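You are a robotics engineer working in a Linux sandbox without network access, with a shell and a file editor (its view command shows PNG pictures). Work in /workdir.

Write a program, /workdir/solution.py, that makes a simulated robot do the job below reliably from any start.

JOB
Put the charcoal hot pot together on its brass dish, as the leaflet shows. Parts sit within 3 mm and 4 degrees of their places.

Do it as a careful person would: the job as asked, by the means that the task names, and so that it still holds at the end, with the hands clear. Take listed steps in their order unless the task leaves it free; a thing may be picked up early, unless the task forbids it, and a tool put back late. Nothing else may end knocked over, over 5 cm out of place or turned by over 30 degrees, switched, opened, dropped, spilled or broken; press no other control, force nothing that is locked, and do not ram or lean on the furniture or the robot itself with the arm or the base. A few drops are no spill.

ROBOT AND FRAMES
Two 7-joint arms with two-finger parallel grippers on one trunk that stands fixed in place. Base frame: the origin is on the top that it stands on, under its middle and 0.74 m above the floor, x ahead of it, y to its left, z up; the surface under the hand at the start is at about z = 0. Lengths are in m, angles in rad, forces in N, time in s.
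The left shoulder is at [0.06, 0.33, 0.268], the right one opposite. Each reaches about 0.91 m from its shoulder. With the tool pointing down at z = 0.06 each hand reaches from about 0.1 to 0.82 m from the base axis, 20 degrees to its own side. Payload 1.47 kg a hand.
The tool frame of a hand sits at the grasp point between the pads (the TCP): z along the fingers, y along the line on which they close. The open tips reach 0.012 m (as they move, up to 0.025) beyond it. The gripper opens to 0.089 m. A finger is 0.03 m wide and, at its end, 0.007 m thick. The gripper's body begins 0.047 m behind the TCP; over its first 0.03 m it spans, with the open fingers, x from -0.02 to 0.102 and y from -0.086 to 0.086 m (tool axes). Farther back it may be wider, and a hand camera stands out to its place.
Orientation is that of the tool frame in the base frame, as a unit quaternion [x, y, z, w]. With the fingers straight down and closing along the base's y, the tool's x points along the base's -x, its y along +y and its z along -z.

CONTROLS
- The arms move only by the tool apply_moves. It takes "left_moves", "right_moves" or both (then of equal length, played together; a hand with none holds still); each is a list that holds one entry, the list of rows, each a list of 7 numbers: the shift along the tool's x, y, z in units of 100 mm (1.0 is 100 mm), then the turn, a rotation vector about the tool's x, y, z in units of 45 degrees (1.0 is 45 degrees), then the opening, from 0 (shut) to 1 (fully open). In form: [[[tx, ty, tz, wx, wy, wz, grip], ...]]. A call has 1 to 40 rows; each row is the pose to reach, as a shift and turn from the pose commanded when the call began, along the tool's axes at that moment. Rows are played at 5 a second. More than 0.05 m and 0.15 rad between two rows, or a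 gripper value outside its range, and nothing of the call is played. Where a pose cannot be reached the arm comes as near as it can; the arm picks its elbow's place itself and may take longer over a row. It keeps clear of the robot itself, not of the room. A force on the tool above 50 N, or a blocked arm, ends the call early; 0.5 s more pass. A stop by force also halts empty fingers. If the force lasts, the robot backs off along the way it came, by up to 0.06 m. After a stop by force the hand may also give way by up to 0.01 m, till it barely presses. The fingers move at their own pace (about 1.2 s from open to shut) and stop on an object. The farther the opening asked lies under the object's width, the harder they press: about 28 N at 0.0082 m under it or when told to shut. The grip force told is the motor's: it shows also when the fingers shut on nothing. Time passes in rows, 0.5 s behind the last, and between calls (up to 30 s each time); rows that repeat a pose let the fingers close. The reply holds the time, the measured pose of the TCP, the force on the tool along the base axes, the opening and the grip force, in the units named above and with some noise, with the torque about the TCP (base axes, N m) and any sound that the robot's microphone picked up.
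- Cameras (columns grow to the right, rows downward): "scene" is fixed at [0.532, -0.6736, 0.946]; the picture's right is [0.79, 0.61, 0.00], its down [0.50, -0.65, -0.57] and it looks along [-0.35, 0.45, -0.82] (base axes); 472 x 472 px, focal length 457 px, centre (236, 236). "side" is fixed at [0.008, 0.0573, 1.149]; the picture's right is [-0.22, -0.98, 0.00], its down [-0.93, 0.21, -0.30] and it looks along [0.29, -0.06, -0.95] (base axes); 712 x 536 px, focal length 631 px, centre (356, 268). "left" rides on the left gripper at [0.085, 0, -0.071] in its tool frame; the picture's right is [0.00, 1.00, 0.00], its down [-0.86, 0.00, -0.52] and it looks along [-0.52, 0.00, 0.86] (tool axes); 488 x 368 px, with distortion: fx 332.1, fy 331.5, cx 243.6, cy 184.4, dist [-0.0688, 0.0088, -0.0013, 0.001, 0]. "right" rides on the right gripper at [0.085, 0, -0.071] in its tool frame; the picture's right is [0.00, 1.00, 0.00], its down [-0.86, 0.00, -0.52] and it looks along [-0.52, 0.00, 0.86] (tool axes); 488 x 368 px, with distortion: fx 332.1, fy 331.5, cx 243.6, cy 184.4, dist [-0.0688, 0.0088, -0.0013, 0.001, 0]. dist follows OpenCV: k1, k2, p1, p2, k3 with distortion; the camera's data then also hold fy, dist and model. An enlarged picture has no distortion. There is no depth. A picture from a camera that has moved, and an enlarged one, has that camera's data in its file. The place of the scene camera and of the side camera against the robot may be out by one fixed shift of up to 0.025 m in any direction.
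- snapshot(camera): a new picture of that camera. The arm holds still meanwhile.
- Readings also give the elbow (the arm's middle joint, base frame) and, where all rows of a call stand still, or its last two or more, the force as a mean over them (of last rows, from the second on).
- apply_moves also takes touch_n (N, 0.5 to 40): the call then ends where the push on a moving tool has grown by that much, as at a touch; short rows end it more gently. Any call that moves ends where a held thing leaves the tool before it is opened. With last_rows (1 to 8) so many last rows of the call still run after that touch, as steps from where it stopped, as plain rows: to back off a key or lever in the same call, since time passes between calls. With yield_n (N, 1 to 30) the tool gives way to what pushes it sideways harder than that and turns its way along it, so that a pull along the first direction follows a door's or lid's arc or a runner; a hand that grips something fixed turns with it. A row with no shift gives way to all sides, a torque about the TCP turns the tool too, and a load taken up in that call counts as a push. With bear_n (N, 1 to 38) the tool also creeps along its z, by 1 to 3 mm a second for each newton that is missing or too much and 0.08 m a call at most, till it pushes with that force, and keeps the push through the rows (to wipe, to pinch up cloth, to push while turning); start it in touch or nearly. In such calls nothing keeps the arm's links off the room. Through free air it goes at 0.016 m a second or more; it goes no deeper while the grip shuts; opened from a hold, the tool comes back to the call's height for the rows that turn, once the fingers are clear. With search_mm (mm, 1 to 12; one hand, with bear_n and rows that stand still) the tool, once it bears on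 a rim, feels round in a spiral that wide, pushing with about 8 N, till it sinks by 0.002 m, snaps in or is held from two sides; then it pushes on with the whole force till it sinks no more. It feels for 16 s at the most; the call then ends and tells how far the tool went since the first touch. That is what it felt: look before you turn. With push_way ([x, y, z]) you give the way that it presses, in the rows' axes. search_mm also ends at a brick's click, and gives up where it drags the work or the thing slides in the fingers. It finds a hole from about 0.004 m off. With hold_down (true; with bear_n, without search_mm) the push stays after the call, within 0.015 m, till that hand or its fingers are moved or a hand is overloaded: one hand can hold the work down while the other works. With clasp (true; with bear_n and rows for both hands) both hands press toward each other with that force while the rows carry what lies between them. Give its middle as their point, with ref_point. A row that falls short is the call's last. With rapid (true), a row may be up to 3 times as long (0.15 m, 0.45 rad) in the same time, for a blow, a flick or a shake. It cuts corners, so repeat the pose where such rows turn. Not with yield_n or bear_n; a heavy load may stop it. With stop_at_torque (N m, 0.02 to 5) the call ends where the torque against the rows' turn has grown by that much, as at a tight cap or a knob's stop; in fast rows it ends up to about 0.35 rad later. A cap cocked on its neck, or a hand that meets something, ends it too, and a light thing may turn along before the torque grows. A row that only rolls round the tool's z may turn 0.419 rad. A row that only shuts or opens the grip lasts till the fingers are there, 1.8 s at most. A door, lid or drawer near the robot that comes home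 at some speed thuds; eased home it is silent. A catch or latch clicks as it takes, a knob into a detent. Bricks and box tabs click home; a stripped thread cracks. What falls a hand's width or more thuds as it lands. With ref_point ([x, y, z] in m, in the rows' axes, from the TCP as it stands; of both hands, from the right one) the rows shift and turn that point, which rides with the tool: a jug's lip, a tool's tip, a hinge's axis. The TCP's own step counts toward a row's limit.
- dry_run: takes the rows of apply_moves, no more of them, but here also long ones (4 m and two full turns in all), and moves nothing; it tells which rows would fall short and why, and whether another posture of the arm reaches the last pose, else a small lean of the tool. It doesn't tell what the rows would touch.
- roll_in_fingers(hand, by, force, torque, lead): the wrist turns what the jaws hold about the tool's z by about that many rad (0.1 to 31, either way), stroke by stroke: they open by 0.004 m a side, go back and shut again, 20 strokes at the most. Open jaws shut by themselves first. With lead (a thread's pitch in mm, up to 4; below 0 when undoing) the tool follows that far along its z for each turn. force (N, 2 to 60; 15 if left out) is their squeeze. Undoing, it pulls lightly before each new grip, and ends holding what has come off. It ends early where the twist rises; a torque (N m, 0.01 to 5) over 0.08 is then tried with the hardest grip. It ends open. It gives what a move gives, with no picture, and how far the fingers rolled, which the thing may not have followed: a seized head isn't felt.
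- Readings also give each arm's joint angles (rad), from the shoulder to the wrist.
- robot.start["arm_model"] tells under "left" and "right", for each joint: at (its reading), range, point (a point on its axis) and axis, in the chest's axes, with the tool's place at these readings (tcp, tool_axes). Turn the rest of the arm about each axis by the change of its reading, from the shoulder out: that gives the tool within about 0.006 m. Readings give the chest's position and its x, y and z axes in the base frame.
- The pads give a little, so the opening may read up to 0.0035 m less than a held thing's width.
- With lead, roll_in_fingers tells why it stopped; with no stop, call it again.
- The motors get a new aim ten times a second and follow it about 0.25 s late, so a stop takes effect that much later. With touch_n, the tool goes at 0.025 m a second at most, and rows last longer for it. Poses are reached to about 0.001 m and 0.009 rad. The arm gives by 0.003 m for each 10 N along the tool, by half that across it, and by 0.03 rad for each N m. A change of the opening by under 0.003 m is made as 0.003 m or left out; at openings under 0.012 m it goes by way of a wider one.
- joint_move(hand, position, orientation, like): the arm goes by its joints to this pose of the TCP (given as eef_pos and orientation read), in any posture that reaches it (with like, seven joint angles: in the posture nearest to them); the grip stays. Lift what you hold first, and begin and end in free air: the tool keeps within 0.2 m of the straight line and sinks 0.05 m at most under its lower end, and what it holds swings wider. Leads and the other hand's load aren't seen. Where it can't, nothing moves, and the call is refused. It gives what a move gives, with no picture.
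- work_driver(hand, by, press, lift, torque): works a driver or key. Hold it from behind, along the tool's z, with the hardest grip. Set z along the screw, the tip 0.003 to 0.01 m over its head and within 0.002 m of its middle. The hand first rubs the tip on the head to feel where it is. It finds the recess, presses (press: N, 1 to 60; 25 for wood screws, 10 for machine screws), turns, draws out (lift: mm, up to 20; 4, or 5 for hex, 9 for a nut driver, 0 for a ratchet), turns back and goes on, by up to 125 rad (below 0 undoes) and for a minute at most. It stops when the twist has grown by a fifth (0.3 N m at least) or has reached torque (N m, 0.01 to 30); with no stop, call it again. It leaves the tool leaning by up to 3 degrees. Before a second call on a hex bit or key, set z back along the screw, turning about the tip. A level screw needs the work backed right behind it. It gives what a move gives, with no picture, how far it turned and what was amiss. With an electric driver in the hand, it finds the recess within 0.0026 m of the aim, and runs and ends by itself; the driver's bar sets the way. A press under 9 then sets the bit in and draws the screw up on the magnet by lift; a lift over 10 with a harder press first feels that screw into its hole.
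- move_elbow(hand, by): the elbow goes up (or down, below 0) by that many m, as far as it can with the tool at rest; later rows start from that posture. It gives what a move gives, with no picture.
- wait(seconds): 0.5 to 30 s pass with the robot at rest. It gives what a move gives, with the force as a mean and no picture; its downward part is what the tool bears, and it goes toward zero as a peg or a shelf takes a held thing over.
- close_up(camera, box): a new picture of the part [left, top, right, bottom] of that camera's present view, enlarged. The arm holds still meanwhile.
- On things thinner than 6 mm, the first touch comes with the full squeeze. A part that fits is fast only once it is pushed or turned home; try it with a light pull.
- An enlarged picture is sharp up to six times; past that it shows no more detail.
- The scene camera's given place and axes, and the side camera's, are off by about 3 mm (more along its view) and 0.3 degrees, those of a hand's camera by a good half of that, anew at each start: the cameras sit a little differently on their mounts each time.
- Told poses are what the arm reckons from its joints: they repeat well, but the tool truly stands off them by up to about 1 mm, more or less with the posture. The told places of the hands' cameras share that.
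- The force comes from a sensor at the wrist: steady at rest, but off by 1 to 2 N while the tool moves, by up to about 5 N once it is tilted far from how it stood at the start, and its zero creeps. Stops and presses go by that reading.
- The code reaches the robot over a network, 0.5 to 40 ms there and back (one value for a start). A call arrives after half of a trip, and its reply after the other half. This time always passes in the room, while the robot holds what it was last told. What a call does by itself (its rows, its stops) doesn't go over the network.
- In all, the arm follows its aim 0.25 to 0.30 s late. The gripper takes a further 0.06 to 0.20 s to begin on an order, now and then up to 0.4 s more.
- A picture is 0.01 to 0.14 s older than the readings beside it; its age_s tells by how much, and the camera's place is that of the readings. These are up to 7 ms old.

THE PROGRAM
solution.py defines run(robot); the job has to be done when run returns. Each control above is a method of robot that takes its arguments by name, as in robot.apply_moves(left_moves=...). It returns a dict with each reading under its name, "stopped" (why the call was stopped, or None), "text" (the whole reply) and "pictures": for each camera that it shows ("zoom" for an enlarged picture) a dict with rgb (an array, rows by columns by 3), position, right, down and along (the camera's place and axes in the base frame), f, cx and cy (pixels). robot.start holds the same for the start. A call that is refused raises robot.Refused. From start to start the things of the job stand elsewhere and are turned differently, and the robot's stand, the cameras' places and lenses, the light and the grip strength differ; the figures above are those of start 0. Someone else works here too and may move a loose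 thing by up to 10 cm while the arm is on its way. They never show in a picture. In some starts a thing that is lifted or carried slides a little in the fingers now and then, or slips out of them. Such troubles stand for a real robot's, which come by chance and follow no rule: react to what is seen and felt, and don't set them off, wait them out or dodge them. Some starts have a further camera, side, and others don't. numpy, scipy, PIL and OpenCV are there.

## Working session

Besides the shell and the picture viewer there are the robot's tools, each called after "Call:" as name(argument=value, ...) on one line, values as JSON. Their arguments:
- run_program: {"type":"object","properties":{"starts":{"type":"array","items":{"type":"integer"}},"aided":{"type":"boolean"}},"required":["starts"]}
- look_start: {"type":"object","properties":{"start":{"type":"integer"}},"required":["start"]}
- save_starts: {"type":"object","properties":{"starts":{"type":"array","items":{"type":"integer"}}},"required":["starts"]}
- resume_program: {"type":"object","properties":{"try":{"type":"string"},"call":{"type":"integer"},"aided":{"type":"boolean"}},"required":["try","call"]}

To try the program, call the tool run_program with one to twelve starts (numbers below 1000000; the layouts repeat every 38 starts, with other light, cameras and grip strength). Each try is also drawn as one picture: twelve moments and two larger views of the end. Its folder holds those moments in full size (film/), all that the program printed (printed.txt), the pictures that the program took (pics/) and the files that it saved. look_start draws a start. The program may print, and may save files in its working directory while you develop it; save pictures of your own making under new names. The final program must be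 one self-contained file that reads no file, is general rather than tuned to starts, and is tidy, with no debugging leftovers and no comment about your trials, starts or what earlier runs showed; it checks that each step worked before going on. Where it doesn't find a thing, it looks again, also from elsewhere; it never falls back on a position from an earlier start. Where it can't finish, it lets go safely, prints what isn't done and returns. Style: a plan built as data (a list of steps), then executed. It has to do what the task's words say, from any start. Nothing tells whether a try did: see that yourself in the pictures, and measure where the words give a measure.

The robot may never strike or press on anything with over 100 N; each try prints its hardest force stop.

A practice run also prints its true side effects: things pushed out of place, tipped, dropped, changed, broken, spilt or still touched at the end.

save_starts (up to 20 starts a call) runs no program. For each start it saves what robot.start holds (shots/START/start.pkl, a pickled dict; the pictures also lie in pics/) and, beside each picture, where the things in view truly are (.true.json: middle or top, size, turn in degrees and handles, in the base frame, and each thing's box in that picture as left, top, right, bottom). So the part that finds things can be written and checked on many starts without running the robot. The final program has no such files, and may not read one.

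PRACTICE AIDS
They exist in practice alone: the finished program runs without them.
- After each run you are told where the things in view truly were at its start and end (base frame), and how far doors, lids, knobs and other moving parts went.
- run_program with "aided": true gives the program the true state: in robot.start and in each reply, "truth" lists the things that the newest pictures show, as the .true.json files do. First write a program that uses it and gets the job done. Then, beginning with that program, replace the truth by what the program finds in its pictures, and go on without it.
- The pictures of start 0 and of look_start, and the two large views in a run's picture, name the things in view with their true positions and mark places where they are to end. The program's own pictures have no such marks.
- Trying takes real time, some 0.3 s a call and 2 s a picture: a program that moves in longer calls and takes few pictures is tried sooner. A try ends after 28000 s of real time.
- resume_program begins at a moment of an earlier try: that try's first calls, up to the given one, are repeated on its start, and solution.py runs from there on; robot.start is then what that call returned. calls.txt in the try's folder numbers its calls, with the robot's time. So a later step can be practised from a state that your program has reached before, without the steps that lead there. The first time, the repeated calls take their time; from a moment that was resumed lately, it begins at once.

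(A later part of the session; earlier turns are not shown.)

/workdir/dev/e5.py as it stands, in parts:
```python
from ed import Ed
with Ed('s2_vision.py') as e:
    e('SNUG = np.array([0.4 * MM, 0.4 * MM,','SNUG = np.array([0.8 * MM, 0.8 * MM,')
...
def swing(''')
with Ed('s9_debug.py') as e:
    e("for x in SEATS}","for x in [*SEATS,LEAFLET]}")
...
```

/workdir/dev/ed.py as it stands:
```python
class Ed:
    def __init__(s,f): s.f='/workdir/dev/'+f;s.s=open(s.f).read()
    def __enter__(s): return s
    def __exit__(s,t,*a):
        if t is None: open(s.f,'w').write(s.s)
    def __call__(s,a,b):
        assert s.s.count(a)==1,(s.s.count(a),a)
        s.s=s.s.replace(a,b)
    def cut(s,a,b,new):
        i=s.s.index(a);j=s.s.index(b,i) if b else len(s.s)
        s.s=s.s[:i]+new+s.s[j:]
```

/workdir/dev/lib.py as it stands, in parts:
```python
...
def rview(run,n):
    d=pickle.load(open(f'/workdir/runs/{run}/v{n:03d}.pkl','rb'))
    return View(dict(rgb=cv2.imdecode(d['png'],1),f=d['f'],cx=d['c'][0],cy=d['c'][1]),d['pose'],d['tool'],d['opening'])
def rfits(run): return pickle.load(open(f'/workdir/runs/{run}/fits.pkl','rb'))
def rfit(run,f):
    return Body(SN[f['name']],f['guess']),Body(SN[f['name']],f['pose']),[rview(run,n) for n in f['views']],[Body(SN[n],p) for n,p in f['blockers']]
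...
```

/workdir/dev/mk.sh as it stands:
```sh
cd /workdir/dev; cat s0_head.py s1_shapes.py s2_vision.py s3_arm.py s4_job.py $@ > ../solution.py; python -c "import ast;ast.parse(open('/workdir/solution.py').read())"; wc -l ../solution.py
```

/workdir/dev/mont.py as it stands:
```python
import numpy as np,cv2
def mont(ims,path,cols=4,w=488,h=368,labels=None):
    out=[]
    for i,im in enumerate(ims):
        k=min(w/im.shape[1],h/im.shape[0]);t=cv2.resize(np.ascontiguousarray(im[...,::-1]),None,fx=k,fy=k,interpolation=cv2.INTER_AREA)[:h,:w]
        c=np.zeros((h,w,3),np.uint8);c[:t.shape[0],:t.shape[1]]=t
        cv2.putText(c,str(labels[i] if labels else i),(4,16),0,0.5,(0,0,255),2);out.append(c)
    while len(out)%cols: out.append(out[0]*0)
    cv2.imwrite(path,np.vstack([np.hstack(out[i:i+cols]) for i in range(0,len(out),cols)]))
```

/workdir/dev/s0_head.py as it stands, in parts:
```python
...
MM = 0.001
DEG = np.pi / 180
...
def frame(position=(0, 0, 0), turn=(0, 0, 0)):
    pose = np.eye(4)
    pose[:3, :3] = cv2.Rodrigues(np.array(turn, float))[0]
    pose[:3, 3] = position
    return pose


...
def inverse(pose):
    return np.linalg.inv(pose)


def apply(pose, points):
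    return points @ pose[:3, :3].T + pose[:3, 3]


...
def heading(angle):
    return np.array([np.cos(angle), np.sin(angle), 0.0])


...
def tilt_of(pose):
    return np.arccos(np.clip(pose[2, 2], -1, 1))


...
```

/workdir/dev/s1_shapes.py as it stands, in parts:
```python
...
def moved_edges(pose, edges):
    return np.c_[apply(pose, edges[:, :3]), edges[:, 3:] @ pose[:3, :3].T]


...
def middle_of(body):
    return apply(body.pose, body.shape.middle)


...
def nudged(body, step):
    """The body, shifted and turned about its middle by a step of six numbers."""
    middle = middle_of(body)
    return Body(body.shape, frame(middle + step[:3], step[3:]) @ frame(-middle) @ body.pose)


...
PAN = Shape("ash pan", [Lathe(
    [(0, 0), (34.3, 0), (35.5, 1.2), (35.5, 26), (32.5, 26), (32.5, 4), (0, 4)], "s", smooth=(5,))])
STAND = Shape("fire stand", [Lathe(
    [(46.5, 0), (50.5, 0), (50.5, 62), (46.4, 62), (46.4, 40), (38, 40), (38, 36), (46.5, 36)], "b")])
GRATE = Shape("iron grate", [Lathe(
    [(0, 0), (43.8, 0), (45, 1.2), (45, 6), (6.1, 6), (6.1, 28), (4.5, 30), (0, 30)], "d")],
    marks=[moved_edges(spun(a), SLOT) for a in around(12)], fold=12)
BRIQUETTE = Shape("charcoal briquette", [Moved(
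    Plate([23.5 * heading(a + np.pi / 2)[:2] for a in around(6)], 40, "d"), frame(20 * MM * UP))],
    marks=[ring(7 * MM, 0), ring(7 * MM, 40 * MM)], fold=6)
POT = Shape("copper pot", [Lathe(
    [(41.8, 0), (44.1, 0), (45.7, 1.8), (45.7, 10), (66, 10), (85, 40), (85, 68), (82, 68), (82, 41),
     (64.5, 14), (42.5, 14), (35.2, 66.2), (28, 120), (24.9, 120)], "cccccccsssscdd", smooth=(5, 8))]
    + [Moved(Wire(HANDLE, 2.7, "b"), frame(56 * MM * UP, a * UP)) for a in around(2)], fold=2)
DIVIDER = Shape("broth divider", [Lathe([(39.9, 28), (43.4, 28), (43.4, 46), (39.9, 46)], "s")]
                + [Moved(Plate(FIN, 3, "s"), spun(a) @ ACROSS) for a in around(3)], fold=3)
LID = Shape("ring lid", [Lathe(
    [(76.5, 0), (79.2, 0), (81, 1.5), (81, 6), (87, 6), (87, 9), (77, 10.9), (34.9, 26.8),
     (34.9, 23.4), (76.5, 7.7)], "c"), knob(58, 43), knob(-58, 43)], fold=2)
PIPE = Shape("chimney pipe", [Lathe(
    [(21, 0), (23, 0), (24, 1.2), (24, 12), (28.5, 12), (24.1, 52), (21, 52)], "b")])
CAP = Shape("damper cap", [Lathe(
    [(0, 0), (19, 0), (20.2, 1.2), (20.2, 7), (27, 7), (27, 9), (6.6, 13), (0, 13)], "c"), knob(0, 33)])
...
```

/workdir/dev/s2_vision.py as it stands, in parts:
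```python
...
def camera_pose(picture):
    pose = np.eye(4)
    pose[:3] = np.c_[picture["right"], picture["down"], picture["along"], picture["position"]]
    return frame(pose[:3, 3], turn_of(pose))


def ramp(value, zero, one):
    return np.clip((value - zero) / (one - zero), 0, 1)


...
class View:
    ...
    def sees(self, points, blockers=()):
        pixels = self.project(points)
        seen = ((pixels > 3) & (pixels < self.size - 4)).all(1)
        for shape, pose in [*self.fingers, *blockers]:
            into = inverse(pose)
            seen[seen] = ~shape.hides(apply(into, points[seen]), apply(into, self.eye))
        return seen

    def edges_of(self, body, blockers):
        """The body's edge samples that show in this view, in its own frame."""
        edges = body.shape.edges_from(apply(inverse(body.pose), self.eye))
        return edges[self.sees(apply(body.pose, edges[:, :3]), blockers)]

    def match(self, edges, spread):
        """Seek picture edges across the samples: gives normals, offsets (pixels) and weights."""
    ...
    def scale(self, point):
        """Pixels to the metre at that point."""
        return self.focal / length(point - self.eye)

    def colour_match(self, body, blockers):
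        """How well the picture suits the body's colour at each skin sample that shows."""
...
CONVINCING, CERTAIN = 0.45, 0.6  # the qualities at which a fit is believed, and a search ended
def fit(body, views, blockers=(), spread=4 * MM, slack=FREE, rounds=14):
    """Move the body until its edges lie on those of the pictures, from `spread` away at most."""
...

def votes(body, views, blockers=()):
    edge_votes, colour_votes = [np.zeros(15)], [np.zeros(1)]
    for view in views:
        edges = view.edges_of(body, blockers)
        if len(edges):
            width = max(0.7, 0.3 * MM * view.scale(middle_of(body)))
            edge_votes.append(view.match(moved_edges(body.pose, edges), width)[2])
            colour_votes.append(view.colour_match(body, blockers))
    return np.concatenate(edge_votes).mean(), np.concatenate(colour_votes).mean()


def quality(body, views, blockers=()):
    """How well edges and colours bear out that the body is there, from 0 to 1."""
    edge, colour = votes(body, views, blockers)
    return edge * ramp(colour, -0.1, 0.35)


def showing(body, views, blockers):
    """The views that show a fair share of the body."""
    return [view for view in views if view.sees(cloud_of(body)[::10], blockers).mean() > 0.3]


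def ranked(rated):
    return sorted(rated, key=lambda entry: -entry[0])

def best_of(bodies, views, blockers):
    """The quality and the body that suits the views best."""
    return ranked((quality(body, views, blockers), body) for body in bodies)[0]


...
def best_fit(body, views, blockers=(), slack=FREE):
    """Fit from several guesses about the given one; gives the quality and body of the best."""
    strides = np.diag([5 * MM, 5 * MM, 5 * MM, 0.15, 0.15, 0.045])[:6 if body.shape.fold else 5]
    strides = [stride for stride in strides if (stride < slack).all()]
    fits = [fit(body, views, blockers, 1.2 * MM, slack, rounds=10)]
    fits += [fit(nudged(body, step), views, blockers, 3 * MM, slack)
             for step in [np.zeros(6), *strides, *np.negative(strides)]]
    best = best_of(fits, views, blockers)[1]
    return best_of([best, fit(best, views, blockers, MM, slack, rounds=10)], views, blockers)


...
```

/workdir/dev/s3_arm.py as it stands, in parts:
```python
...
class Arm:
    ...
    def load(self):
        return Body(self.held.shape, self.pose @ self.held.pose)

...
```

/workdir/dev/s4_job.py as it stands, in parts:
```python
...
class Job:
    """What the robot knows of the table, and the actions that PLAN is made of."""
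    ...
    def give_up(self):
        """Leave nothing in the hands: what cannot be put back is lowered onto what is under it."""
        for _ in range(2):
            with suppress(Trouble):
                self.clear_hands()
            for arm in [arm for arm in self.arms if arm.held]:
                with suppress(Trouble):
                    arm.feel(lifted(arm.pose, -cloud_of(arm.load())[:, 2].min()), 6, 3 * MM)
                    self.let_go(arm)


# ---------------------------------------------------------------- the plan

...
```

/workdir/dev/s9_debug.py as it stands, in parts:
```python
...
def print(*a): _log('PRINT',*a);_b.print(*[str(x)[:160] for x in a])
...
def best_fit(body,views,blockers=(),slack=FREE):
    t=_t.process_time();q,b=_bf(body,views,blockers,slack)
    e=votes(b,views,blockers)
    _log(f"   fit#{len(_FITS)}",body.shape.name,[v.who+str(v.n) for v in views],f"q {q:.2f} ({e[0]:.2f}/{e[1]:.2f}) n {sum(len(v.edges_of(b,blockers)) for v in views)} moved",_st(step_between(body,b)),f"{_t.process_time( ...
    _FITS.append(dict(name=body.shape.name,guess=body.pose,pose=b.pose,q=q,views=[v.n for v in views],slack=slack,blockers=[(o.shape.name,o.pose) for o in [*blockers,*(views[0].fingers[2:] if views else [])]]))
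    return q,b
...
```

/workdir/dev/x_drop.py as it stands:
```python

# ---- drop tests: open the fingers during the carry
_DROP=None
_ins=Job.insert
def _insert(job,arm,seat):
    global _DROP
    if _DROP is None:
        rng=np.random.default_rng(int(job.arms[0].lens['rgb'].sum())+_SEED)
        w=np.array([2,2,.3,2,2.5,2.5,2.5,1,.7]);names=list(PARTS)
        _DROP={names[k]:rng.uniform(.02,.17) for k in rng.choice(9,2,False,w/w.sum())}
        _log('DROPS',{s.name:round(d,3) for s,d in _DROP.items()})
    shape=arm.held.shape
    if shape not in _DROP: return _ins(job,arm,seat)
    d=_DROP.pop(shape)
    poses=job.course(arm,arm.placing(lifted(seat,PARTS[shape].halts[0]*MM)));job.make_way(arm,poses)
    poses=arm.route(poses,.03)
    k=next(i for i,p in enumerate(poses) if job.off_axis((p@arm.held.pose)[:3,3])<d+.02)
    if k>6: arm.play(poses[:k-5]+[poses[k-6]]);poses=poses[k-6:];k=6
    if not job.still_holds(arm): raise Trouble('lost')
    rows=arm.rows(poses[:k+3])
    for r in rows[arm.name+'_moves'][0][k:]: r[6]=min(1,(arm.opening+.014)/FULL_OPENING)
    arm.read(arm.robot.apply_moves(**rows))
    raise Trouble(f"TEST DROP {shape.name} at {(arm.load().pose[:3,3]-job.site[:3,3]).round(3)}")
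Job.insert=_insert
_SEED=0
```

View /workdir/dev/m.png

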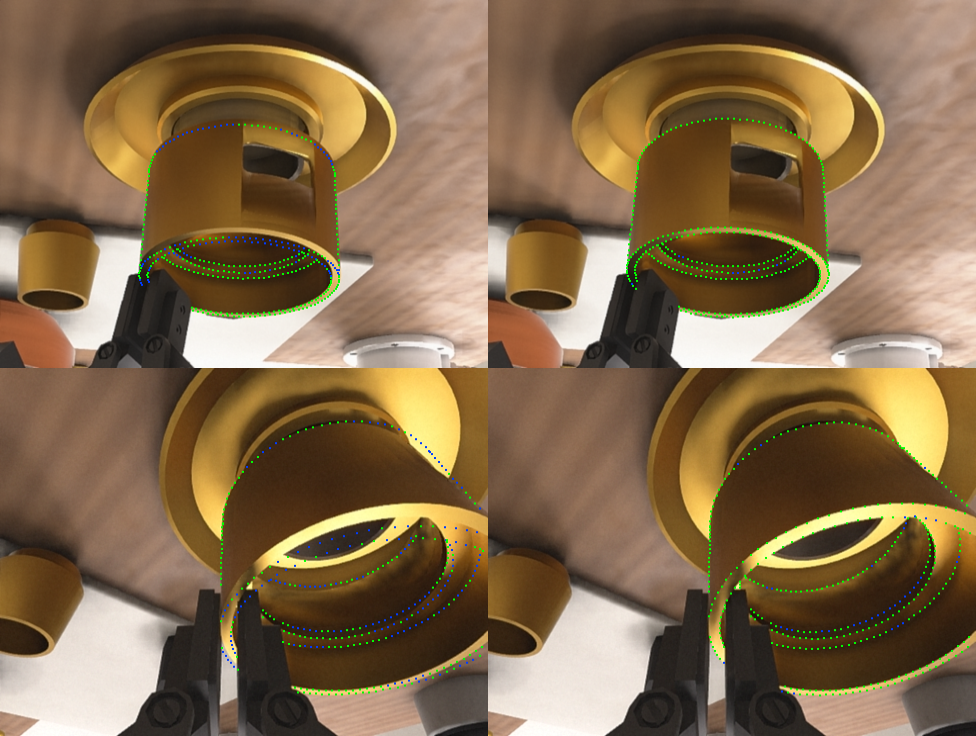

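```bash
cd /workdir/dev && python - <<'E'
from ed import Ed
with Ed('s2_vision.py') as e:
    e("""    fits = [fit(body, views, blockers, 1.2 * MM, slack, rounds=10)]
    fits += [fit(nudged(body, step), views, blockers, 3 * MM, slack)
             for step in [np.zeros(6), *strides, *np.negative(strides)]]
    best = best_of(fits, views, blockers)[1]
    return best_of([best, fit(best, views, blockers, MM, slack, rounds=10)], views, blockers)
""","""    for _ in range(2):
        fits = [fit(body, views, blockers, 1.2 * MM, slack, rounds=10)]
        fits += [fit(nudged(body, step), views, blockers, 3 * MM, slack)
                 for step in [np.zeros(6), *strides, *np.negative(strides)]]
        best = best_of(fits, views, blockers)[1]
        score, body = best_of([best, fit(best, views, blockers, MM, slack, rounds=10)], views, blockers)
        if score >= CERTAIN:
            break
    return score, body
""")
    e.cut("def votes(body, views, blockers=()):","def showing(",'''def quality(body, views, blockers=()):
    """How well edges and colours bear out that the body is there, from 0 to 1."""
    edge_votes, colour_votes = [np.zeros(15)], [np.zeros(1)]
    for view in views:
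        edges = view.edges_of(body, blockers)
        if len(edges):
            width = max(0.7, 0.3 * MM * view.scale(middle_of(body)))
            edge_votes.append(view.match(moved_edges(body.pose, edges), width)[2])
            colour_votes.append(view.colour_match(body, blockers))
    return np.concatenate(edge_votes).mean() * ramp(np.concatenate(colour_votes).mean(), -0.1, 0.35)


''')
with Ed('s9_debug.py') as e:
    e("    e=votes(b,views,blockers)\n","")
    e(" ({e[0]:.2f}/{e[1]:.2f})","")
E
cat > x14.py <<'E'
from lib import *
for run in sys.argv[1:]:
    out=[]
    for k,f in enumerate(rfits(run)):
        if f['q']<.45 and f['views'] and f['name']!='hot pot':
            g,b,vs,bl=rfit(run,f);q,n=best_fit(g,vs,bl,f['slack'])
            if q>.42: out.append(f"#{k} {f['name'].split()[-1]} {len(vs)}v t{tilt_of(n.pose)/DEG:.0f} {f['q']:.2f}>{q:.2f}")
    print(run,'; '.join(out),flush=True)
E
(timeout 550 python x14.py 022_start{39,42,45,47,50} > o1.txt & timeout 550 python x14.py 022_start{51,54,55,57} 020_start10 > o2.txt; wait); cat o1.txt o2.txt
```

```text
022_start39 #41 grate 2v t177 0.31>0.47; #135 pipe 2v t0 0.30>0.78
022_start42 #10 stand 2v t8 0.22>0.69; #11 stand 2v t172 0.42>0.57; #73 briquette 2v t180 0.27>0.81; #153 pipe 2v t0 0.19>0.79
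022_start45 
022_start47 #11 pan 2v t176 0.43>0.43; #87 pot 2v t35 0.28>0.74
022_start50 #76 grate 2v t171 0.22>0.46
022_start51 #75 pot 2v t37 0.27>0.64; #122 lid 2v t38 0.22>0.66
022_start54 #161 pot 1v t0 0.44>0.44; #179 pot 1v t0 0.44>0.44
022_start55 #45 grate 2v t178 0.27>0.49; #49 grate 2v t178 0.27>0.50; #85 dish 1v t0 0.42>0.42
022_start57 #37 stand 1v t5 0.45>0.80; #38 stand 1v t5 0.32>0.70
020_start10 
```

```bash
cd /workdir/dev && sed -i 's/w=np.array(\[2,2,.3,2,2.5,2.5,2.5,1,.7\])/w=np.array([2,2,.5,2.5,.5,4,2.5,1,1])/' x_drop.py && cat > x_shift.py <<'E'

# ---- belief test: the site is believed to be 6 cm from where it is
_SH=None
_ins2=Job.insert
def _insert2(job,arm,seat):
    global _SH
    if _SH is None:
        rng=np.random.default_rng(int(job.arms[0].lens['rgb'].sum())+77)
        _SH={[PAN,PAN,STAND,GRATE,BRIQUETTE,POT,DIVIDER,LID,PIPE,CAP][rng.integers(10)]:.06*heading(rng.uniform(0,6.28))}
    if arm.held.shape in _SH:
        m=frame(_SH.pop(arm.held.shape));job.site=m@job.site;seat=m@seat;print('TEST SHIFT',arm.held.shape.name)
    return _ins2(job,arm,seat)
Job.insert=_insert2
E
sh mk.sh s9_debug.py x_drop.py x_shift.py
```

```text
1810 ../solution.py
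```

Call:
run_program(starts=[41,59,60,61,63,77,86,89], aided=true)

```text
start 41: the program ran to its end; ended at 1709 s after 795 calls; force stops 0; side effects: none; picture: runs/024_start41/film.png
truly, at the start (base frame, m): brass dish middle [0.428, -0.203, 0.01], turned 98.0 degrees; ash pan middle [0.213, 0.085, 0.023], turned -178.0 degrees; brass fire stand middle [0.171, 0.222, 0.037], turned -100.0 degrees; iron grate middle [0.194, -0.36, 0.023], turned 165.0 degrees; charcoal briquette middle [0.336, 0.006, 0.03], turned 88.0 degrees; copper hot pot middle [0.395, 0.237, 0.07], turned 113.0 degrees; broth divider middle [0.171, -0.569, 0.026], turned 115.0 degrees; copper ring lid middle [0.471, -0.542, 0.032], turned -165.0 degrees; chimney pipe middle [0.483, 0.017, 0.036], turned 163.0 degrees; damper cap middle [0.442, -0.348, 0.027], turned 70.0 degrees; cream board middle [0.362, -0.494, 0.005], turned -91.0 degrees; hot pot leaflet middle [0.638, -0.197, 0.133], turned -90.0 degrees; white board middle [0.361, 0.156, 0.005], turned -90.0 degrees
truly, at the end (base frame, m): brass dish middle [0.428, -0.203, 0.01], turned 98.0 degrees; ash pan middle [0.428, -0.203, 0.018], turned 121.0 degrees; brass fire stand middle [0.428, -0.203, 0.036], turned 172.0 degrees; charcoal briquette middle [0.428, -0.203, 0.071], turned 111.0 degrees; copper hot pot middle [0.428, -0.203, 0.117], turned -8.0 degrees; broth divider middle [0.425, -0.221, 0.094], turned 172.0 degrees; copper ring lid middle [0.427, -0.204, 0.141], turned -8.0 degrees; chimney pipe middle [0.428, -0.203, 0.191], turned 155.0 degrees; damper cap middle [0.428, -0.203, 0.227], turned -165.0 degrees; white board middle [0.361, 0.156, 0.005], turned -90.0 degrees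; cream board middle [0.362, -0.494, 0.005], turned -91.0 degrees; bamboo tray middle [0.528, 0.5, 0.011], turned -90.0 degrees
fit the ash pan: the left hand was stopped in row 4 (left hand): the held thing left the tool; the commanded pose is now the measured one
TEST SHIFT ash pan
fit the ash pan: the ash pan is not over its seat
fit the ring lid: TEST DROP ring lid at [ 0.016 -0.079  0.199]
fit the ring lid: the ring lid is nowhere to be seen
fit the damper cap: TEST DROP damper cap at [ 0.018 -0.08   0.246]
The hot pot is put together.
robot 1709s real 1973s cpu 505s pics 221

start 59: the program ran to its end; ended at 997 s after 533 calls; force stops 0; side effects: none; picture: runs/024_start59/film.png
truly, at the start (base frame, m): brass dish middle [0.378, -0.141, 0.01], turned 32.0 degrees; ash pan middle [0.149, 0.059, 0.013], turned 165.0 degrees; brass fire stand middle [0.189, 0.237, 0.041], turned -105.0 degrees; iron grate middle [0.182, -0.403, 0.022], turned 15.0 degrees; charcoal briquette middle [0.492, 0.045, 0.03], turned -80.0 degrees; copper hot pot middle [0.483, 0.229, 0.07], turned -111.0 degrees; broth divider middle [0.225, -0.59, 0.033], turned 157.0 degrees; copper ring lid middle [0.495, -0.542, 0.032], turned -149.0 degrees; chimney pipe middle [0.421, 0.031, 0.036], turned 3.0 degrees; damper cap middle [0.463, -0.367, 0.027], turned -66.0 degrees; white board middle [0.351, 0.166, 0.005], turned -88.0 degrees; hot pot leaflet middle [0.642, -0.15, 0.133], turned -92.0 degrees; cream board middle [0.361, -0.472, 0.005], turned -91.0 degrees
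truly, at the end (base frame, m): brass dish middle [0.378, -0.141, 0.01], turned 32.0 degrees; ash pan middle [0.379, -0.141, 0.018], turned -136.0 degrees; brass fire stand middle [0.378, -0.141, 0.036], turned -174.0 degrees; iron grate middle [0.378, -0.141, 0.06], turned 66.0 degrees; charcoal briquette middle [0.378, -0.141, 0.071], turned -174.0 degrees; copper hot pot middle [0.379, -0.141, 0.117], turned -174.0 degrees; broth divider middle [0.394, -0.13, 0.094], turned -55.0 degrees; copper ring lid middle [0.378, -0.141, 0.141], turned 5.0 degrees; chimney pipe middle [0.378, -0.141, 0.191], turned 8.0 degrees; damper cap middle [0.379, -0.141, 0.227], turned 40.0 degrees; cream board middle [0.361, -0.472, 0.005], turned -91.0 degrees; white board middle [0.351, 0.166, 0.005], turned -88.0 degrees; bamboo tray middle [0.528, 0.5, 0.011], turned -90.0 degrees
TEST SHIFT ash pan
fit the ash pan: the ash pan is not over its seat
fit the fire stand: TEST DROP fire stand at [-0.006  0.02   0.053]
fit the damper cap: TEST DROP damper cap at [ 0.051 -0.138  0.143]
The hot pot is put together.
robot 997s real 1133s cpu 178s pics 146

start 60: the program ran to its end; ended at 1284 s after 659 calls; force stops 0; side effects: none; picture: runs/024_start60/film.png
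truly, at the start (base frame, m): brass dish middle [0.355, -0.08, 0.01], turned -99.0 degrees; ash pan middle [0.136, 0.124, 0.013], turned 29.0 degrees; brass fire stand middle [0.236, 0.355, 0.041], turned 77.0 degrees; iron grate middle [0.189, -0.282, 0.025], turned -4.0 degrees; charcoal briquette middle [0.319, 0.122, 0.03], turned -95.0 degrees; copper hot pot middle [0.484, 0.328, 0.07], turned -52.0 degrees; broth divider middle [0.213, -0.485, 0.029], turned -70.0 degrees; copper ring lid middle [0.438, -0.444, 0.032], turned 81.0 degrees; chimney pipe middle [0.418, 0.092, 0.036], turned 140.0 degrees; damper cap middle [0.418, -0.274, 0.027], turned -168.0 degrees; white board middle [0.344, 0.241, 0.005], turned -95.0 degrees; hot pot leaflet middle [0.63, -0.11, 0.133], turned -90.0 degrees; cream board middle [0.338, -0.404, 0.005], turned -82.0 degrees
truly, at the end (base frame, m): brass dish middle [0.355, -0.08, 0.01], turned -99.0 degrees; ash pan middle [0.355, -0.079, 0.018], turned 0.0 degrees; brass fire stand middle [0.355, -0.079, 0.036], turned 77.0 degrees; iron grate middle [0.355, -0.08, 0.06], turned 18.0 degrees; charcoal briquette middle [0.355, -0.079, 0.071], turned -103.0 degrees; copper hot pot middle [0.355, -0.08, 0.117], turned -101.0 degrees; broth divider middle [0.338, -0.077, 0.094], turned 79.0 degrees; copper ring lid middle [0.354, -0.081, 0.141], turned 79.0 degrees; chimney pipe middle [0.355, -0.08, 0.191], turned 158.0 degrees; damper cap middle [0.355, -0.08, 0.227], turned -149.0 degrees; white board middle [0.344, 0.241, 0.005], turned -95.0 degrees; cream board middle [0.338, -0.404, 0.005], turned -82.0 degrees; bamboo tray middle [0.528, 0.6, 0.011], turned -90.0 degrees
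TEST SHIFT ash pan
fit the ash pan: the ash pan is not over its seat
fit the charcoal briquette: TEST DROP charcoal briquette at [-0.016  0.09   0.089]
fit the broth divider: TEST DROP broth divider at [-0.007 -0.022  0.199]
fit the broth divider: neither hand has a way to take the broth divider as it lies
fit the broth divider: neither hand has a way to take the broth divider as it lies
The hot pot is put together.
robot 1284s real 1436s cpu 239s pics 172

start 61: the program ran to its end; ended at 1243 s after 617 calls; force stops 0; side effects: none; picture: runs/024_start61/film.png
truly, at the start (base frame, m): brass dish middle [0.333, -0.186, 0.01], turned -101.0 degrees; ash pan middle [0.158, -0.011, 0.013], turned -25.0 degrees; brass fire stand middle [0.245, 0.244, 0.041], turned -80.0 degrees; iron grate middle [0.143, -0.442, 0.021], turned -72.0 degrees; charcoal briquette middle [0.327, -0.033, 0.026], turned 17.0 degrees; copper hot pot middle [0.462, 0.229, 0.07], turned 114.0 degrees; broth divider middle [0.215, -0.629, 0.029], turned 26.0 degrees; copper ring lid middle [0.479, -0.552, 0.032], turned -94.0 degrees; chimney pipe middle [0.481, 0.006, 0.036], turned -40.0 degrees; damper cap middle [0.32, -0.375, 0.027], turned 60.0 degrees; cream board middle [0.333, -0.474, 0.005], turned -88.0 degrees; hot pot leaflet middle [0.65, -0.202, 0.133], turned -91.0 degrees; white board middle [0.363, 0.14, 0.005], turned -90.0 degrees
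truly, at the end (base frame, m): brass dish middle [0.333, -0.186, 0.01], turned -101.0 degrees; brass fire stand middle [0.333, -0.186, 0.036], turned -139.0 degrees; iron grate middle [0.333, -0.186, 0.06], turned 41.0 degrees; charcoal briquette middle [0.334, -0.186, 0.071], turned 100.0 degrees; copper hot pot middle [0.332, -0.184, 0.117], turned 40.0 degrees; broth divider middle [0.343, -0.199, 0.094], turned -140.0 degrees; copper ring lid middle [0.332, -0.184, 0.141], turned -141.0 degrees; chimney pipe middle [0.332, -0.184, 0.191], turned -31.0 degrees; damper cap middle [0.332, -0.184, 0.227], turned -157.0 degrees; white board middle [0.363, 0.14, 0.005], turned -90.0 degrees; cream board middle [0.333, -0.474, 0.005], turned -88.0 degrees; bamboo tray middle [0.528, 0.5, 0.011], turned -90.0 degrees
fit the broth divider: TEST DROP broth divider at [-0.031 -0.115  0.179]
fit the ring lid: TEST DROP ring lid at [ 0.039 -0.078  0.198]
TEST SHIFT chimney pipe
fit the chimney pipe: the chimney pipe is not over its seat
fit the damper cap: neither hand has a way to take the damper cap as it lies
The hot pot is put together.
robot 1243s real 1443s cpu 281s pics 165

start 63: the program ran to its end; ended at 1814 s after 859 calls; force stops 0; side effects: none; picture: runs/024_start63/film.png
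truly, at the start (base frame, m): brass dish middle [0.41, -0.153, 0.01], turned 159.0 degrees; ash pan middle [0.243, 0.017, 0.023], turned 101.0 degrees; brass fire stand middle [0.141, 0.159, 0.036], turned -2.0 degrees; iron grate middle [0.197, -0.383, 0.025], turned -65.0 degrees; charcoal briquette middle [0.326, 0.029, 0.03], turned -92.0 degrees; copper hot pot middle [0.46, 0.263, 0.07], turned 162.0 degrees; broth divider middle [0.204, -0.549, 0.029], turned -59.0 degrees; copper ring lid middle [0.527, -0.53, 0.03], turned -166.0 degrees; chimney pipe middle [0.426, 0.03, 0.036], turned -92.0 degrees; damper cap middle [0.47, -0.334, 0.027], turned -159.0 degrees; cream board middle [0.356, -0.481, 0.005], turned -90.0 degrees; white board middle [0.345, 0.148, 0.005], turned -92.0 degrees; hot pot leaflet middle [0.64, -0.187, 0.133], turned -88.0 degrees
truly, at the end (base frame, m): brass dish middle [0.41, -0.153, 0.01], turned 159.0 degrees; brass fire stand middle [0.41, -0.153, 0.036], turned 89.0 degrees; iron grate middle [0.411, -0.153, 0.06], turned -1.0 degrees; copper hot pot middle [0.41, -0.153, 0.117], turned 89.0 degrees; broth divider middle [0.392, -0.153, 0.094], turned 89.0 degrees; copper ring lid middle [0.41, -0.153, 0.141], turned -91.0 degrees; chimney pipe middle [0.52, -0.109, 0.026], turned 67.0 degrees; damper cap middle [0.47, -0.334, 0.027], turned -159.0 degrees; cream board middle [0.356, -0.481, 0.005], turned -90.0 degrees; white board middle [0.345, 0.148, 0.005], turned -92.0 degrees; bamboo tray middle [0.528, 0.5, 0.011], turned -90.0 degrees
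TEST SHIFT ash pan
fit the ash pan: the ash pan is not over its seat
fit the broth divider: TEST DROP broth divider at [-0.033 -0.021  0.198]
fit the broth divider: neither hand has a way to take the broth divider as it lies
fit the broth divider: neither hand has a way to take the broth divider as it lies
fit the chimney pipe: TEST DROP chimney pipe at [0.    0.    0.199]
fit the chimney pipe: neither hand has a way to take the chimney pipe as it lies
fit the chimney pipe: neither hand has a way to take the chimney pipe as it lies
fit the chimney pipe: neither hand has a way to take the chimney pipe as it lies
fit the chimney pipe: neither hand has a way to take the chimney pipe as it lies
fit the chimney pipe: neither hand has a way to take the chimney pipe as it lies
fit the chimney pipe: neither hand has a way to take the chimney pipe as it lies
fit the chimney pipe: neither hand has a way to take the chimney pipe as it lies
Not done: fit the chimney pipe; fit the damper cap; take the hands clear
robot 1814s real 1879s cpu 370s pics 203

start 77: the program ran to its end; ended at 1061 s after 544 calls; force stops 0; side effects: none; picture: runs/024_start77/film.png
truly, at the start (base frame, m): brass dish middle [0.362, 0.119, 0.01], turned -64.0 degrees; ash pan middle [0.212, 0.341, 0.023], turned -39.0 degrees; brass fire stand middle [0.199, 0.538, 0.041], turned 82.0 degrees; iron grate middle [0.191, -0.135, 0.025], turned -162.0 degrees; charcoal briquette middle [0.357, 0.317, 0.03], turned -145.0 degrees; copper hot pot middle [0.475, 0.53, 0.07], turned -57.0 degrees; broth divider middle [0.236, -0.305, 0.033], turned 15.0 degrees; copper ring lid middle [0.47, -0.294, 0.031], turned -162.0 degrees; chimney pipe middle [0.488, 0.302, 0.036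], turned 129.0 degrees; damper cap middle [0.315, -0.049, 0.027], turned 2.0 degrees; hot pot leaflet middle [0.647, 0.114, 0.133], turned -90.0 degrees; white board middle [0.358, 0.457, 0.005], turned -89.0 degrees; cream board middle [0.339, -0.206, 0.005], turned -82.0 degrees
truly, at the end (base frame, m): brass dish middle [0.362, 0.119, 0.01], turned -64.0 degrees; ash pan middle [0.362, 0.119, 0.018], turned -68.0 degrees; brass fire stand middle [0.362, 0.119, 0.036], turned 49.0 degrees; iron grate middle [0.362, 0.119, 0.06], turned -161.0 degrees; charcoal briquette middle [0.362, 0.12, 0.071], turned 169.0 degrees; copper hot pot middle [0.362, 0.12, 0.117], turned -130.0 degrees; broth divider middle [0.349, 0.131, 0.094], turned 49.0 degrees; copper ring lid middle [0.364, 0.118, 0.141], turned 50.0 degrees; chimney pipe middle [0.363, 0.119, 0.191], turned 121.0 degrees; damper cap middle [0.363, 0.119, 0.227], turned -155.0 degrees; white board middle [0.358, 0.457, 0.005], turned -89.0 degrees; cream board middle [0.339, -0.206, 0.005], turned -82.0 degrees; bamboo tray middle [0.528, 0.8, 0.011], turned -90.0 degrees
TEST SHIFT ring lid
fit the ring lid: TEST DROP ring lid at [ 0.046 -0.083  0.198]
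fit the chimney pipe: the chimney pipe does not go down
fit the damper cap: TEST DROP damper cap at [-0.035 -0.121  0.153]
The hot pot is put together.
robot 1061s real 1209s cpu 217s pics 152

start 86: the program ran to its end; ended at 1153 s after 594 calls; force stops 0; side effects: none; picture: runs/024_start86/film.png
truly, at the start (base frame, m): brass dish middle [0.312, -0.206, 0.01], turned -114.0 degrees; ash pan middle [0.152, -0.015, 0.013], turned -147.0 degrees; brass fire stand middle [0.224, 0.156, 0.041], turned 92.0 degrees; iron grate middle [0.219, -0.423, 0.025], turned -83.0 degrees; charcoal briquette middle [0.303, 0.029, 0.03], turned 139.0 degrees; copper hot pot middle [0.448, 0.236, 0.07], turned 91.0 degrees; broth divider middle [0.161, -0.585, 0.029], turned -130.0 degrees; copper ring lid middle [0.472, -0.595, 0.031], turned 133.0 degrees; chimney pipe middle [0.467, -0.009, 0.036], turned -34.0 degrees; damper cap middle [0.418, -0.378, 0.027], turned 3.0 degrees; hot pot leaflet middle [0.646, -0.165, 0.133], turned -90.0 degrees; white board middle [0.36, 0.142, 0.005], turned -91.0 degrees; cream board middle [0.335, -0.51, 0.005], turned -83.0 degrees
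truly, at the end (base frame, m): brass dish middle [0.312, -0.206, 0.01], turned -114.0 degrees; ash pan middle [0.312, -0.205, 0.018], turned -173.0 degrees; brass fire stand middle [0.312, -0.205, 0.036], turned 61.0 degrees; iron grate middle [0.312, -0.206, 0.06], turned -29.0 degrees; charcoal briquette middle [0.312, -0.206, 0.071], turned 61.0 degrees; copper hot pot middle [0.312, -0.206, 0.117], turned 61.0 degrees; broth divider middle [0.296, -0.197, 0.094], turned 61.0 degrees; copper ring lid middle [0.314, -0.207, 0.141], turned 61.0 degrees; chimney pipe middle [0.312, -0.205, 0.191], turned -58.0 degrees; damper cap middle [0.312, -0.205, 0.227], turned 35.0 degrees; white board middle [0.36, 0.142, 0.005], turned -91.0 degrees; cream board middle [0.335, -0.51, 0.005], turned -83.0 degrees; bamboo tray middle [0.528, 0.5, 0.011], turned -90.0 degrees
fit the ash pan: TEST DROP ash pan at [-0.078  0.096  0.042]
fit the charcoal briquette: the charcoal briquette has moved
TEST SHIFT chimney pipe
fit the chimney pipe: TEST DROP chimney pipe at [0.04  0.038 0.199]
The hot pot is put together.
robot 1153s real 1329s cpu 277s pics 165

start 89: the program ran to its end; ended at 516 s after 280 calls; force stops 0; side effects: none; picture: runs/024_start89/film.png
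truly, at the start (base frame, m): brass dish middle [0.4, 0.234, 0.01], turned -1.0 degrees; ash pan middle [0.182, 0.385, 0.019], turned 176.0 degrees; brass fire stand middle [0.272, 0.609, 0.041], turned -176.0 degrees; iron grate middle [0.137, 0.072, 0.015], turned 135.0 degrees; charcoal briquette middle [0.304, 0.391, 0.03], turned -155.0 degrees; copper hot pot middle [0.501, 0.6, 0.07], turned 173.0 degrees; broth divider middle [0.192, -0.14, 0.031], turned -143.0 degrees; copper ring lid middle [0.42, -0.236, 0.032], turned 67.0 degrees; chimney pipe middle [0.485, 0.412, 0.036], turned 147.0 degrees; damper cap middle [0.393, 0.056, 0.027], turned -26.0 degrees; white board middle [0.363, 0.54, 0.005], turned -90.0 degrees; hot pot leaflet middle [0.638, 0.23, 0.133], turned -90.0 degrees; cream board middle [0.347, -0.081, 0.005], turned -89.0 degrees
truly, at the end (base frame, m): brass dish middle [0.4, 0.234, 0.01], turned -1.0 degrees; ash pan middle [0.4, 0.234, 0.018], turned 85.0 degrees; brass fire stand middle [0.4, 0.234, 0.036], turned 125.0 degrees; iron grate middle [0.091, 0.125, 0.015], turned 135.0 degrees; charcoal briquette middle [0.304, 0.391, 0.03], turned -155.0 degrees; copper hot pot middle [0.501, 0.6, 0.07], turned 173.0 degrees; broth divider middle [0.192, -0.14, 0.031], turned -143.0 degrees; copper ring lid middle [0.42, -0.236, 0.032], turned 67.0 degrees; chimney pipe middle [0.485, 0.412, 0.036], turned 147.0 degrees; damper cap middle [0.393, 0.056, 0.027], turned -26.0 degrees; white board middle [0.363, 0.54, 0.005], turned -90.0 degrees; cream board middle [0.347, -0.081, 0.005], turned -89.0 degrees; bamboo tray middle [0.528, 0.9, 0.011], turned -90.0 degrees
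TEST SHIFT ash pan
fit the ash pan: the ash pan is not over its seat
fit the iron grate: the iron grate has moved
fit the iron grate: the right hand fell short
fit the iron grate: the left hand was stopped in row 9 (left hand): the arm was blocked (arm near the other arm); the commanded pose is now the measured one
fit the iron grate: the left hand was stopped in row 5 (left hand): the arm was blocked (arm near the other arm); the commanded pose is now the measured one
fit the iron grate: the left hand was stopped in row 5 (left hand): the arm was blocked (arm near the other arm); the commanded pose is now the measured one
fit the iron grate: the left hand was stopped in row 5 (left hand): the arm was blocked (arm near the other arm); the commanded pose is now the measured one
fit the iron grate: the left hand was stopped in row 5 (left hand): the arm was blocked (arm near the other arm); the commanded pose is now the measured one
fit the iron grate: the left hand was stopped in row 6 (left hand): the arm was blocked (upper arm on the other arm); the commanded pose is now the measured one
Not done: fit the iron grate; fit the charcoal briquette; fit the copper pot; fit the broth divider; fit the ring lid; fit the chimney pipe; fit the damper cap; take the 
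robot 516s real 542s cpu 72s pics 70
```

```bash
cd /workdir/runs/024_start89; awk '/STEP fit the iron/,0' log.txt | grep -v -E "fit#" | cut -c1-250 | head -34
```

```text
 386.9 c210 STEP fit the iron grate
 398.4 c218  located iron grate [136.5  71.9   0.8] tilt 0.0 yaw 14.8 [136.5  71.9  15.8]
 398.4 c219  grasp right pitch 0 [ 0.41  1.38  0.04 -0.08  0.   -0.  ] [ 0.66  1.03  0.08  0.1  -0.   -0.  ] tilt 0
 403.4 c220   grip right 0.036 0.0361
 406.3 c222 PRINT fit the iron grate: the iron grate has moved
 410.0 c223   feel None left [-0.1 -0.5  0.2] F [0.2, 0.2, 0.0] None
 416.1 c225   park left [-0.39 -0.11 -0.44  1.9   0.19  1.15 -0.9 ]
 423.4 c228   park right [ 0.29 -0.56  0.08  2.32 -0.07  1.1   0.39]
 448.7 c245   sweep iron grate [(0.8, [91.0, 125.0, 16.0], 1)]
 448.7 c245   sweep iron grate [(0.51, [-41.0, -85.0, 48.0], 100), (0.42, [91.0, 124.0, 9.0], 154), (0.41, [-34.0, -15.0, 51.0], 67)]
 456.6 c249    dry right hand would fall short: row 2, 3, 4 (row 2: the arm would meet the other arm; short by 0.025 m and 0.0 rad; another posture of the arm reaches the last pose)
 456.6 c249   cannot follow
 456.6 c250    dry right hand would fall short: row 2, 3, 4 (row 2: the arm would meet the other arm; short by 0.04 m and 0.087 rad; no clear posture reaches the last pose from here; it does with the tool turned by [0.2
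 456.6 c250   cannot follow
 456.6 c251    dry right hand would fall short: row 2, 3, 4 (row 2: the arm would meet the other arm; short by 0.019 m and 0.017 rad; another posture of the arm reaches the last pose)
 456.6 c251   cannot follow
 459.6 c254  located iron grate [ 90.8 125.2   1.1] tilt 0.0 yaw 14.8 [ 90.8 125.2  16.1]
 476.6 c259   relate fire stand [ 0.4 -0.3  0.1] tilt 0.1 yaw -0.1
 476.6 c260  grasp right pitch 0 [0.46 1.5  0.04 0.33 0.   0.  ] [ 0.66  1.03  0.08  0.1  -0.   -0.  ] tilt 0
 480.2 c261   grip right 0.036 0.0361
 484.9 c263    SHORT [[0.1281, 0.1145, 0.1608, 0.866, -0.023, 0.541, 2.283, 0.052, 0.822, -0.138]]
 488.0 c263 PRINT fit the iron grate: the right hand fell short
 488.0 c264    SHORT [[0.1281, 0.1139, 0.1655, 0.866, -0.033, 0.541, 2.278, 0.059, 0.836, -0.143]]
 488.9 c265    STOP stopped in row 9 (left hand): the arm was blocked (arm near the other arm); the commanded pose is now the measured one None
 491.2 c265 PRINT fit the iron grate: the left hand was stopped in row 9 (left hand): the arm was blocked (arm near the other arm); the commanded pose is now the measured one
 491.2 c266    SHORT [[0.128, 0.1137, 0.1729, 0.864, -0.047, 0.539, 2.269, 0.068, 0.859, -0.148]]
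 492.3 c267    STOP stopped in row 5 (left hand): the arm was blocked (arm near the other arm); the commanded pose is now the measured one None
 493.7 c267 PRINT fit the iron grate: the left hand was stopped in row 5 (left hand): the arm was blocked (arm near the other arm); the commanded pose is now the measured one
 493.7 c268    SHORT [[0.1281, 0.1137, 0.1748, 0.864, -0.051, 0.539, 2.265, 0.07, 0.864, -0.15]]
 494.6 c269    STOP stopped in row 5 (left hand): the arm was blocked (arm near the other arm); the commanded pose is now the measured one None
 496.0 c269 PRINT fit the iron grate: the left hand was stopped in row 5 (left hand): the arm was blocked (arm near the other arm); the commanded pose is now the measured one
 496.0 c270    SHORT [[0.1281, 0.1139, 0.1766, 0.864, -0.054, 0.538, 2.264, 0.072, 0.871, -0.152]]
 496.9 c271    STOP stopped in row 5 (left hand): the arm was blocked (arm near the other arm); the commanded pose is now the measured one None
 498.3 c271 PRINT fit the iron grate: the left hand was stopped in row 5 (left hand): the arm was blocked (arm near the other arm); the commanded pose is now the measured one
```

View /workdir/runs/024_start89/film.png

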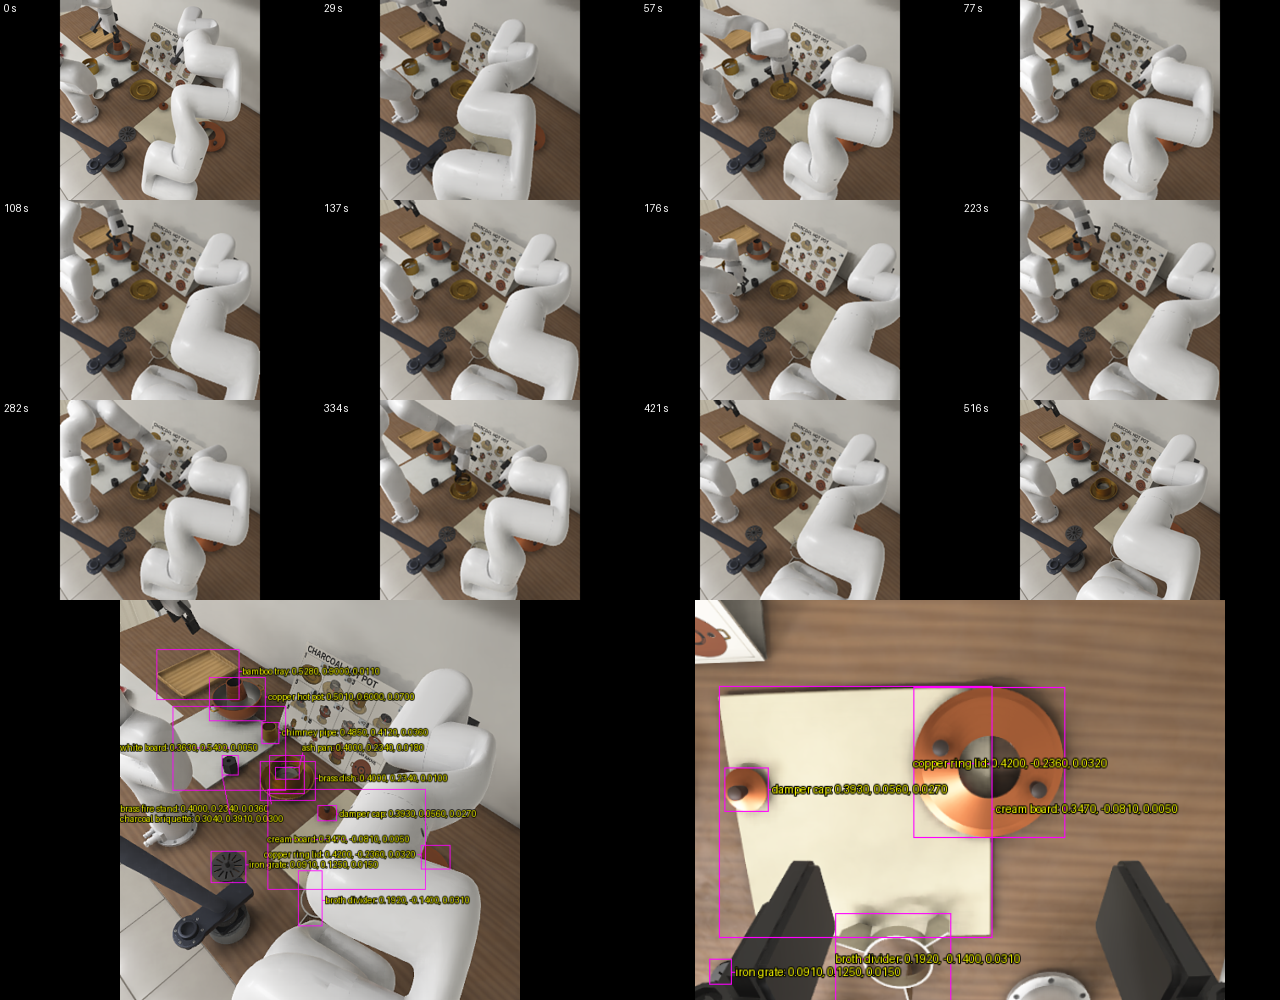

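```bash
cd /workdir/dev; cat > x15.py <<'E'
from lib import *
from PIL import Image
ims=[]
def grid(im,proj):
    im=np.ascontiguousarray(im)
    for x in np.arange(-.1,.16,.05):
        for y in np.arange(-.15,.16,.05):
            p=proj(np.array([x,y,0])).round().astype(int);cv2.circle(im,tuple(p),3 if abs(x)+abs(y)<1e-6 else 1,(0,255,0),-1)
    for z in np.arange(0,.9,.05):
        p=proj(np.array([0,0,z])).round().astype(int);cv2.circle(im,tuple(p),1,(255,255,0),-1)
    return im
S={n:pickle.load(open(f'../shots/{n}/start.pkl','rb')) for n in range(26)}
print([n for n in S if 'side' not in S[n]['pictures']])
for n in (13,[n for n in S if 'side' not in S[n]['pictures']][0]):
    P=S[n]['pictures']['scene'];C=camera_pose(P)
    def proj(p): l=apply(inverse(C),p);return l[:2]/l[2]*P['f']+(P['cx'],P['cy'])
    ims.append(grid(P['rgb'].copy(),proj))
run='024_start89';V=[rview(run,int(f[-7:-4])) for f in sorted(glob.glob(f'/workdir/runs/{run}/v*.pkl'))]
V=[v for v in V if v.sees(np.array([[-.03,0,0.],[0,0,.05]])).all()];print(len(V))
for v in V[-2:]: ims.append(grid(v.rgb.copy(),v.project));print(v.eye)
Image.fromarray(np.vstack([np.hstack([cv2.resize(i,(488,420)) for i in ims[k:k+2]]) for k in (0,2)])).save('m.png')
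E
python x15.py
```

```text
[]Traceback (most recent call last):
  File "/workdir/dev/x15.py", line 14, in <module>
    for n in (13,[n for n in S if 'side' not in S[n]['pictures']][0]):
                 ~~~~~~~~~~~~~~~~~~~~~~~~~~~~~~~~~~~~~~~~~~~~~~~~^^^
IndexError: list index out of range
```

View /workdir/dev/m.png

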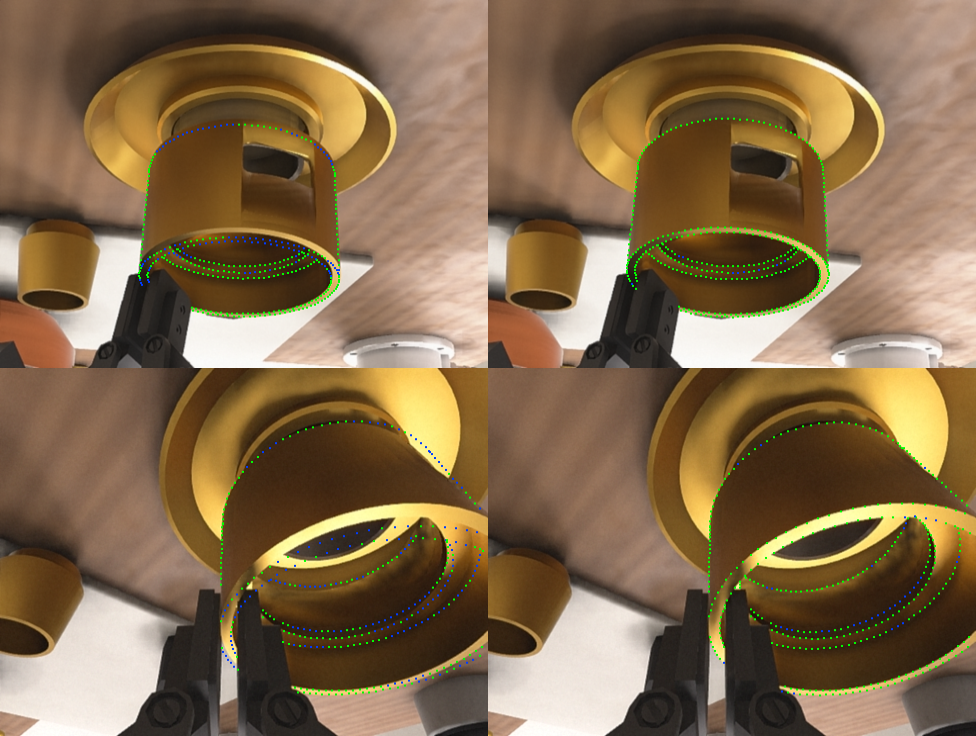

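```bash
cd /workdir/dev; sed -i "s/for n in (13,\[n for n in S if 'side' not in S\[n\]\['pictures'\]\]\[0\]):/print([np.round(S[n]['pictures']['side']['position'],2).tolist() for n in (0,1,2,3,13,20)])\nfor n in (13,20):/" x15.py; python x15.py
```

```text
[]
[[0.01, 0.06, 1.15], [-0.24, 1.46, 1.29], [-0.1, -0.07, 1.15], [-0.04, 0.0, 1.17], [0.51, 1.29, 0.95], [-0.12, -0.28, 1.49]]
2
[0.2456973  0.14934239 0.37673343]
[0.05799958 0.18353493 0.37703989]
```

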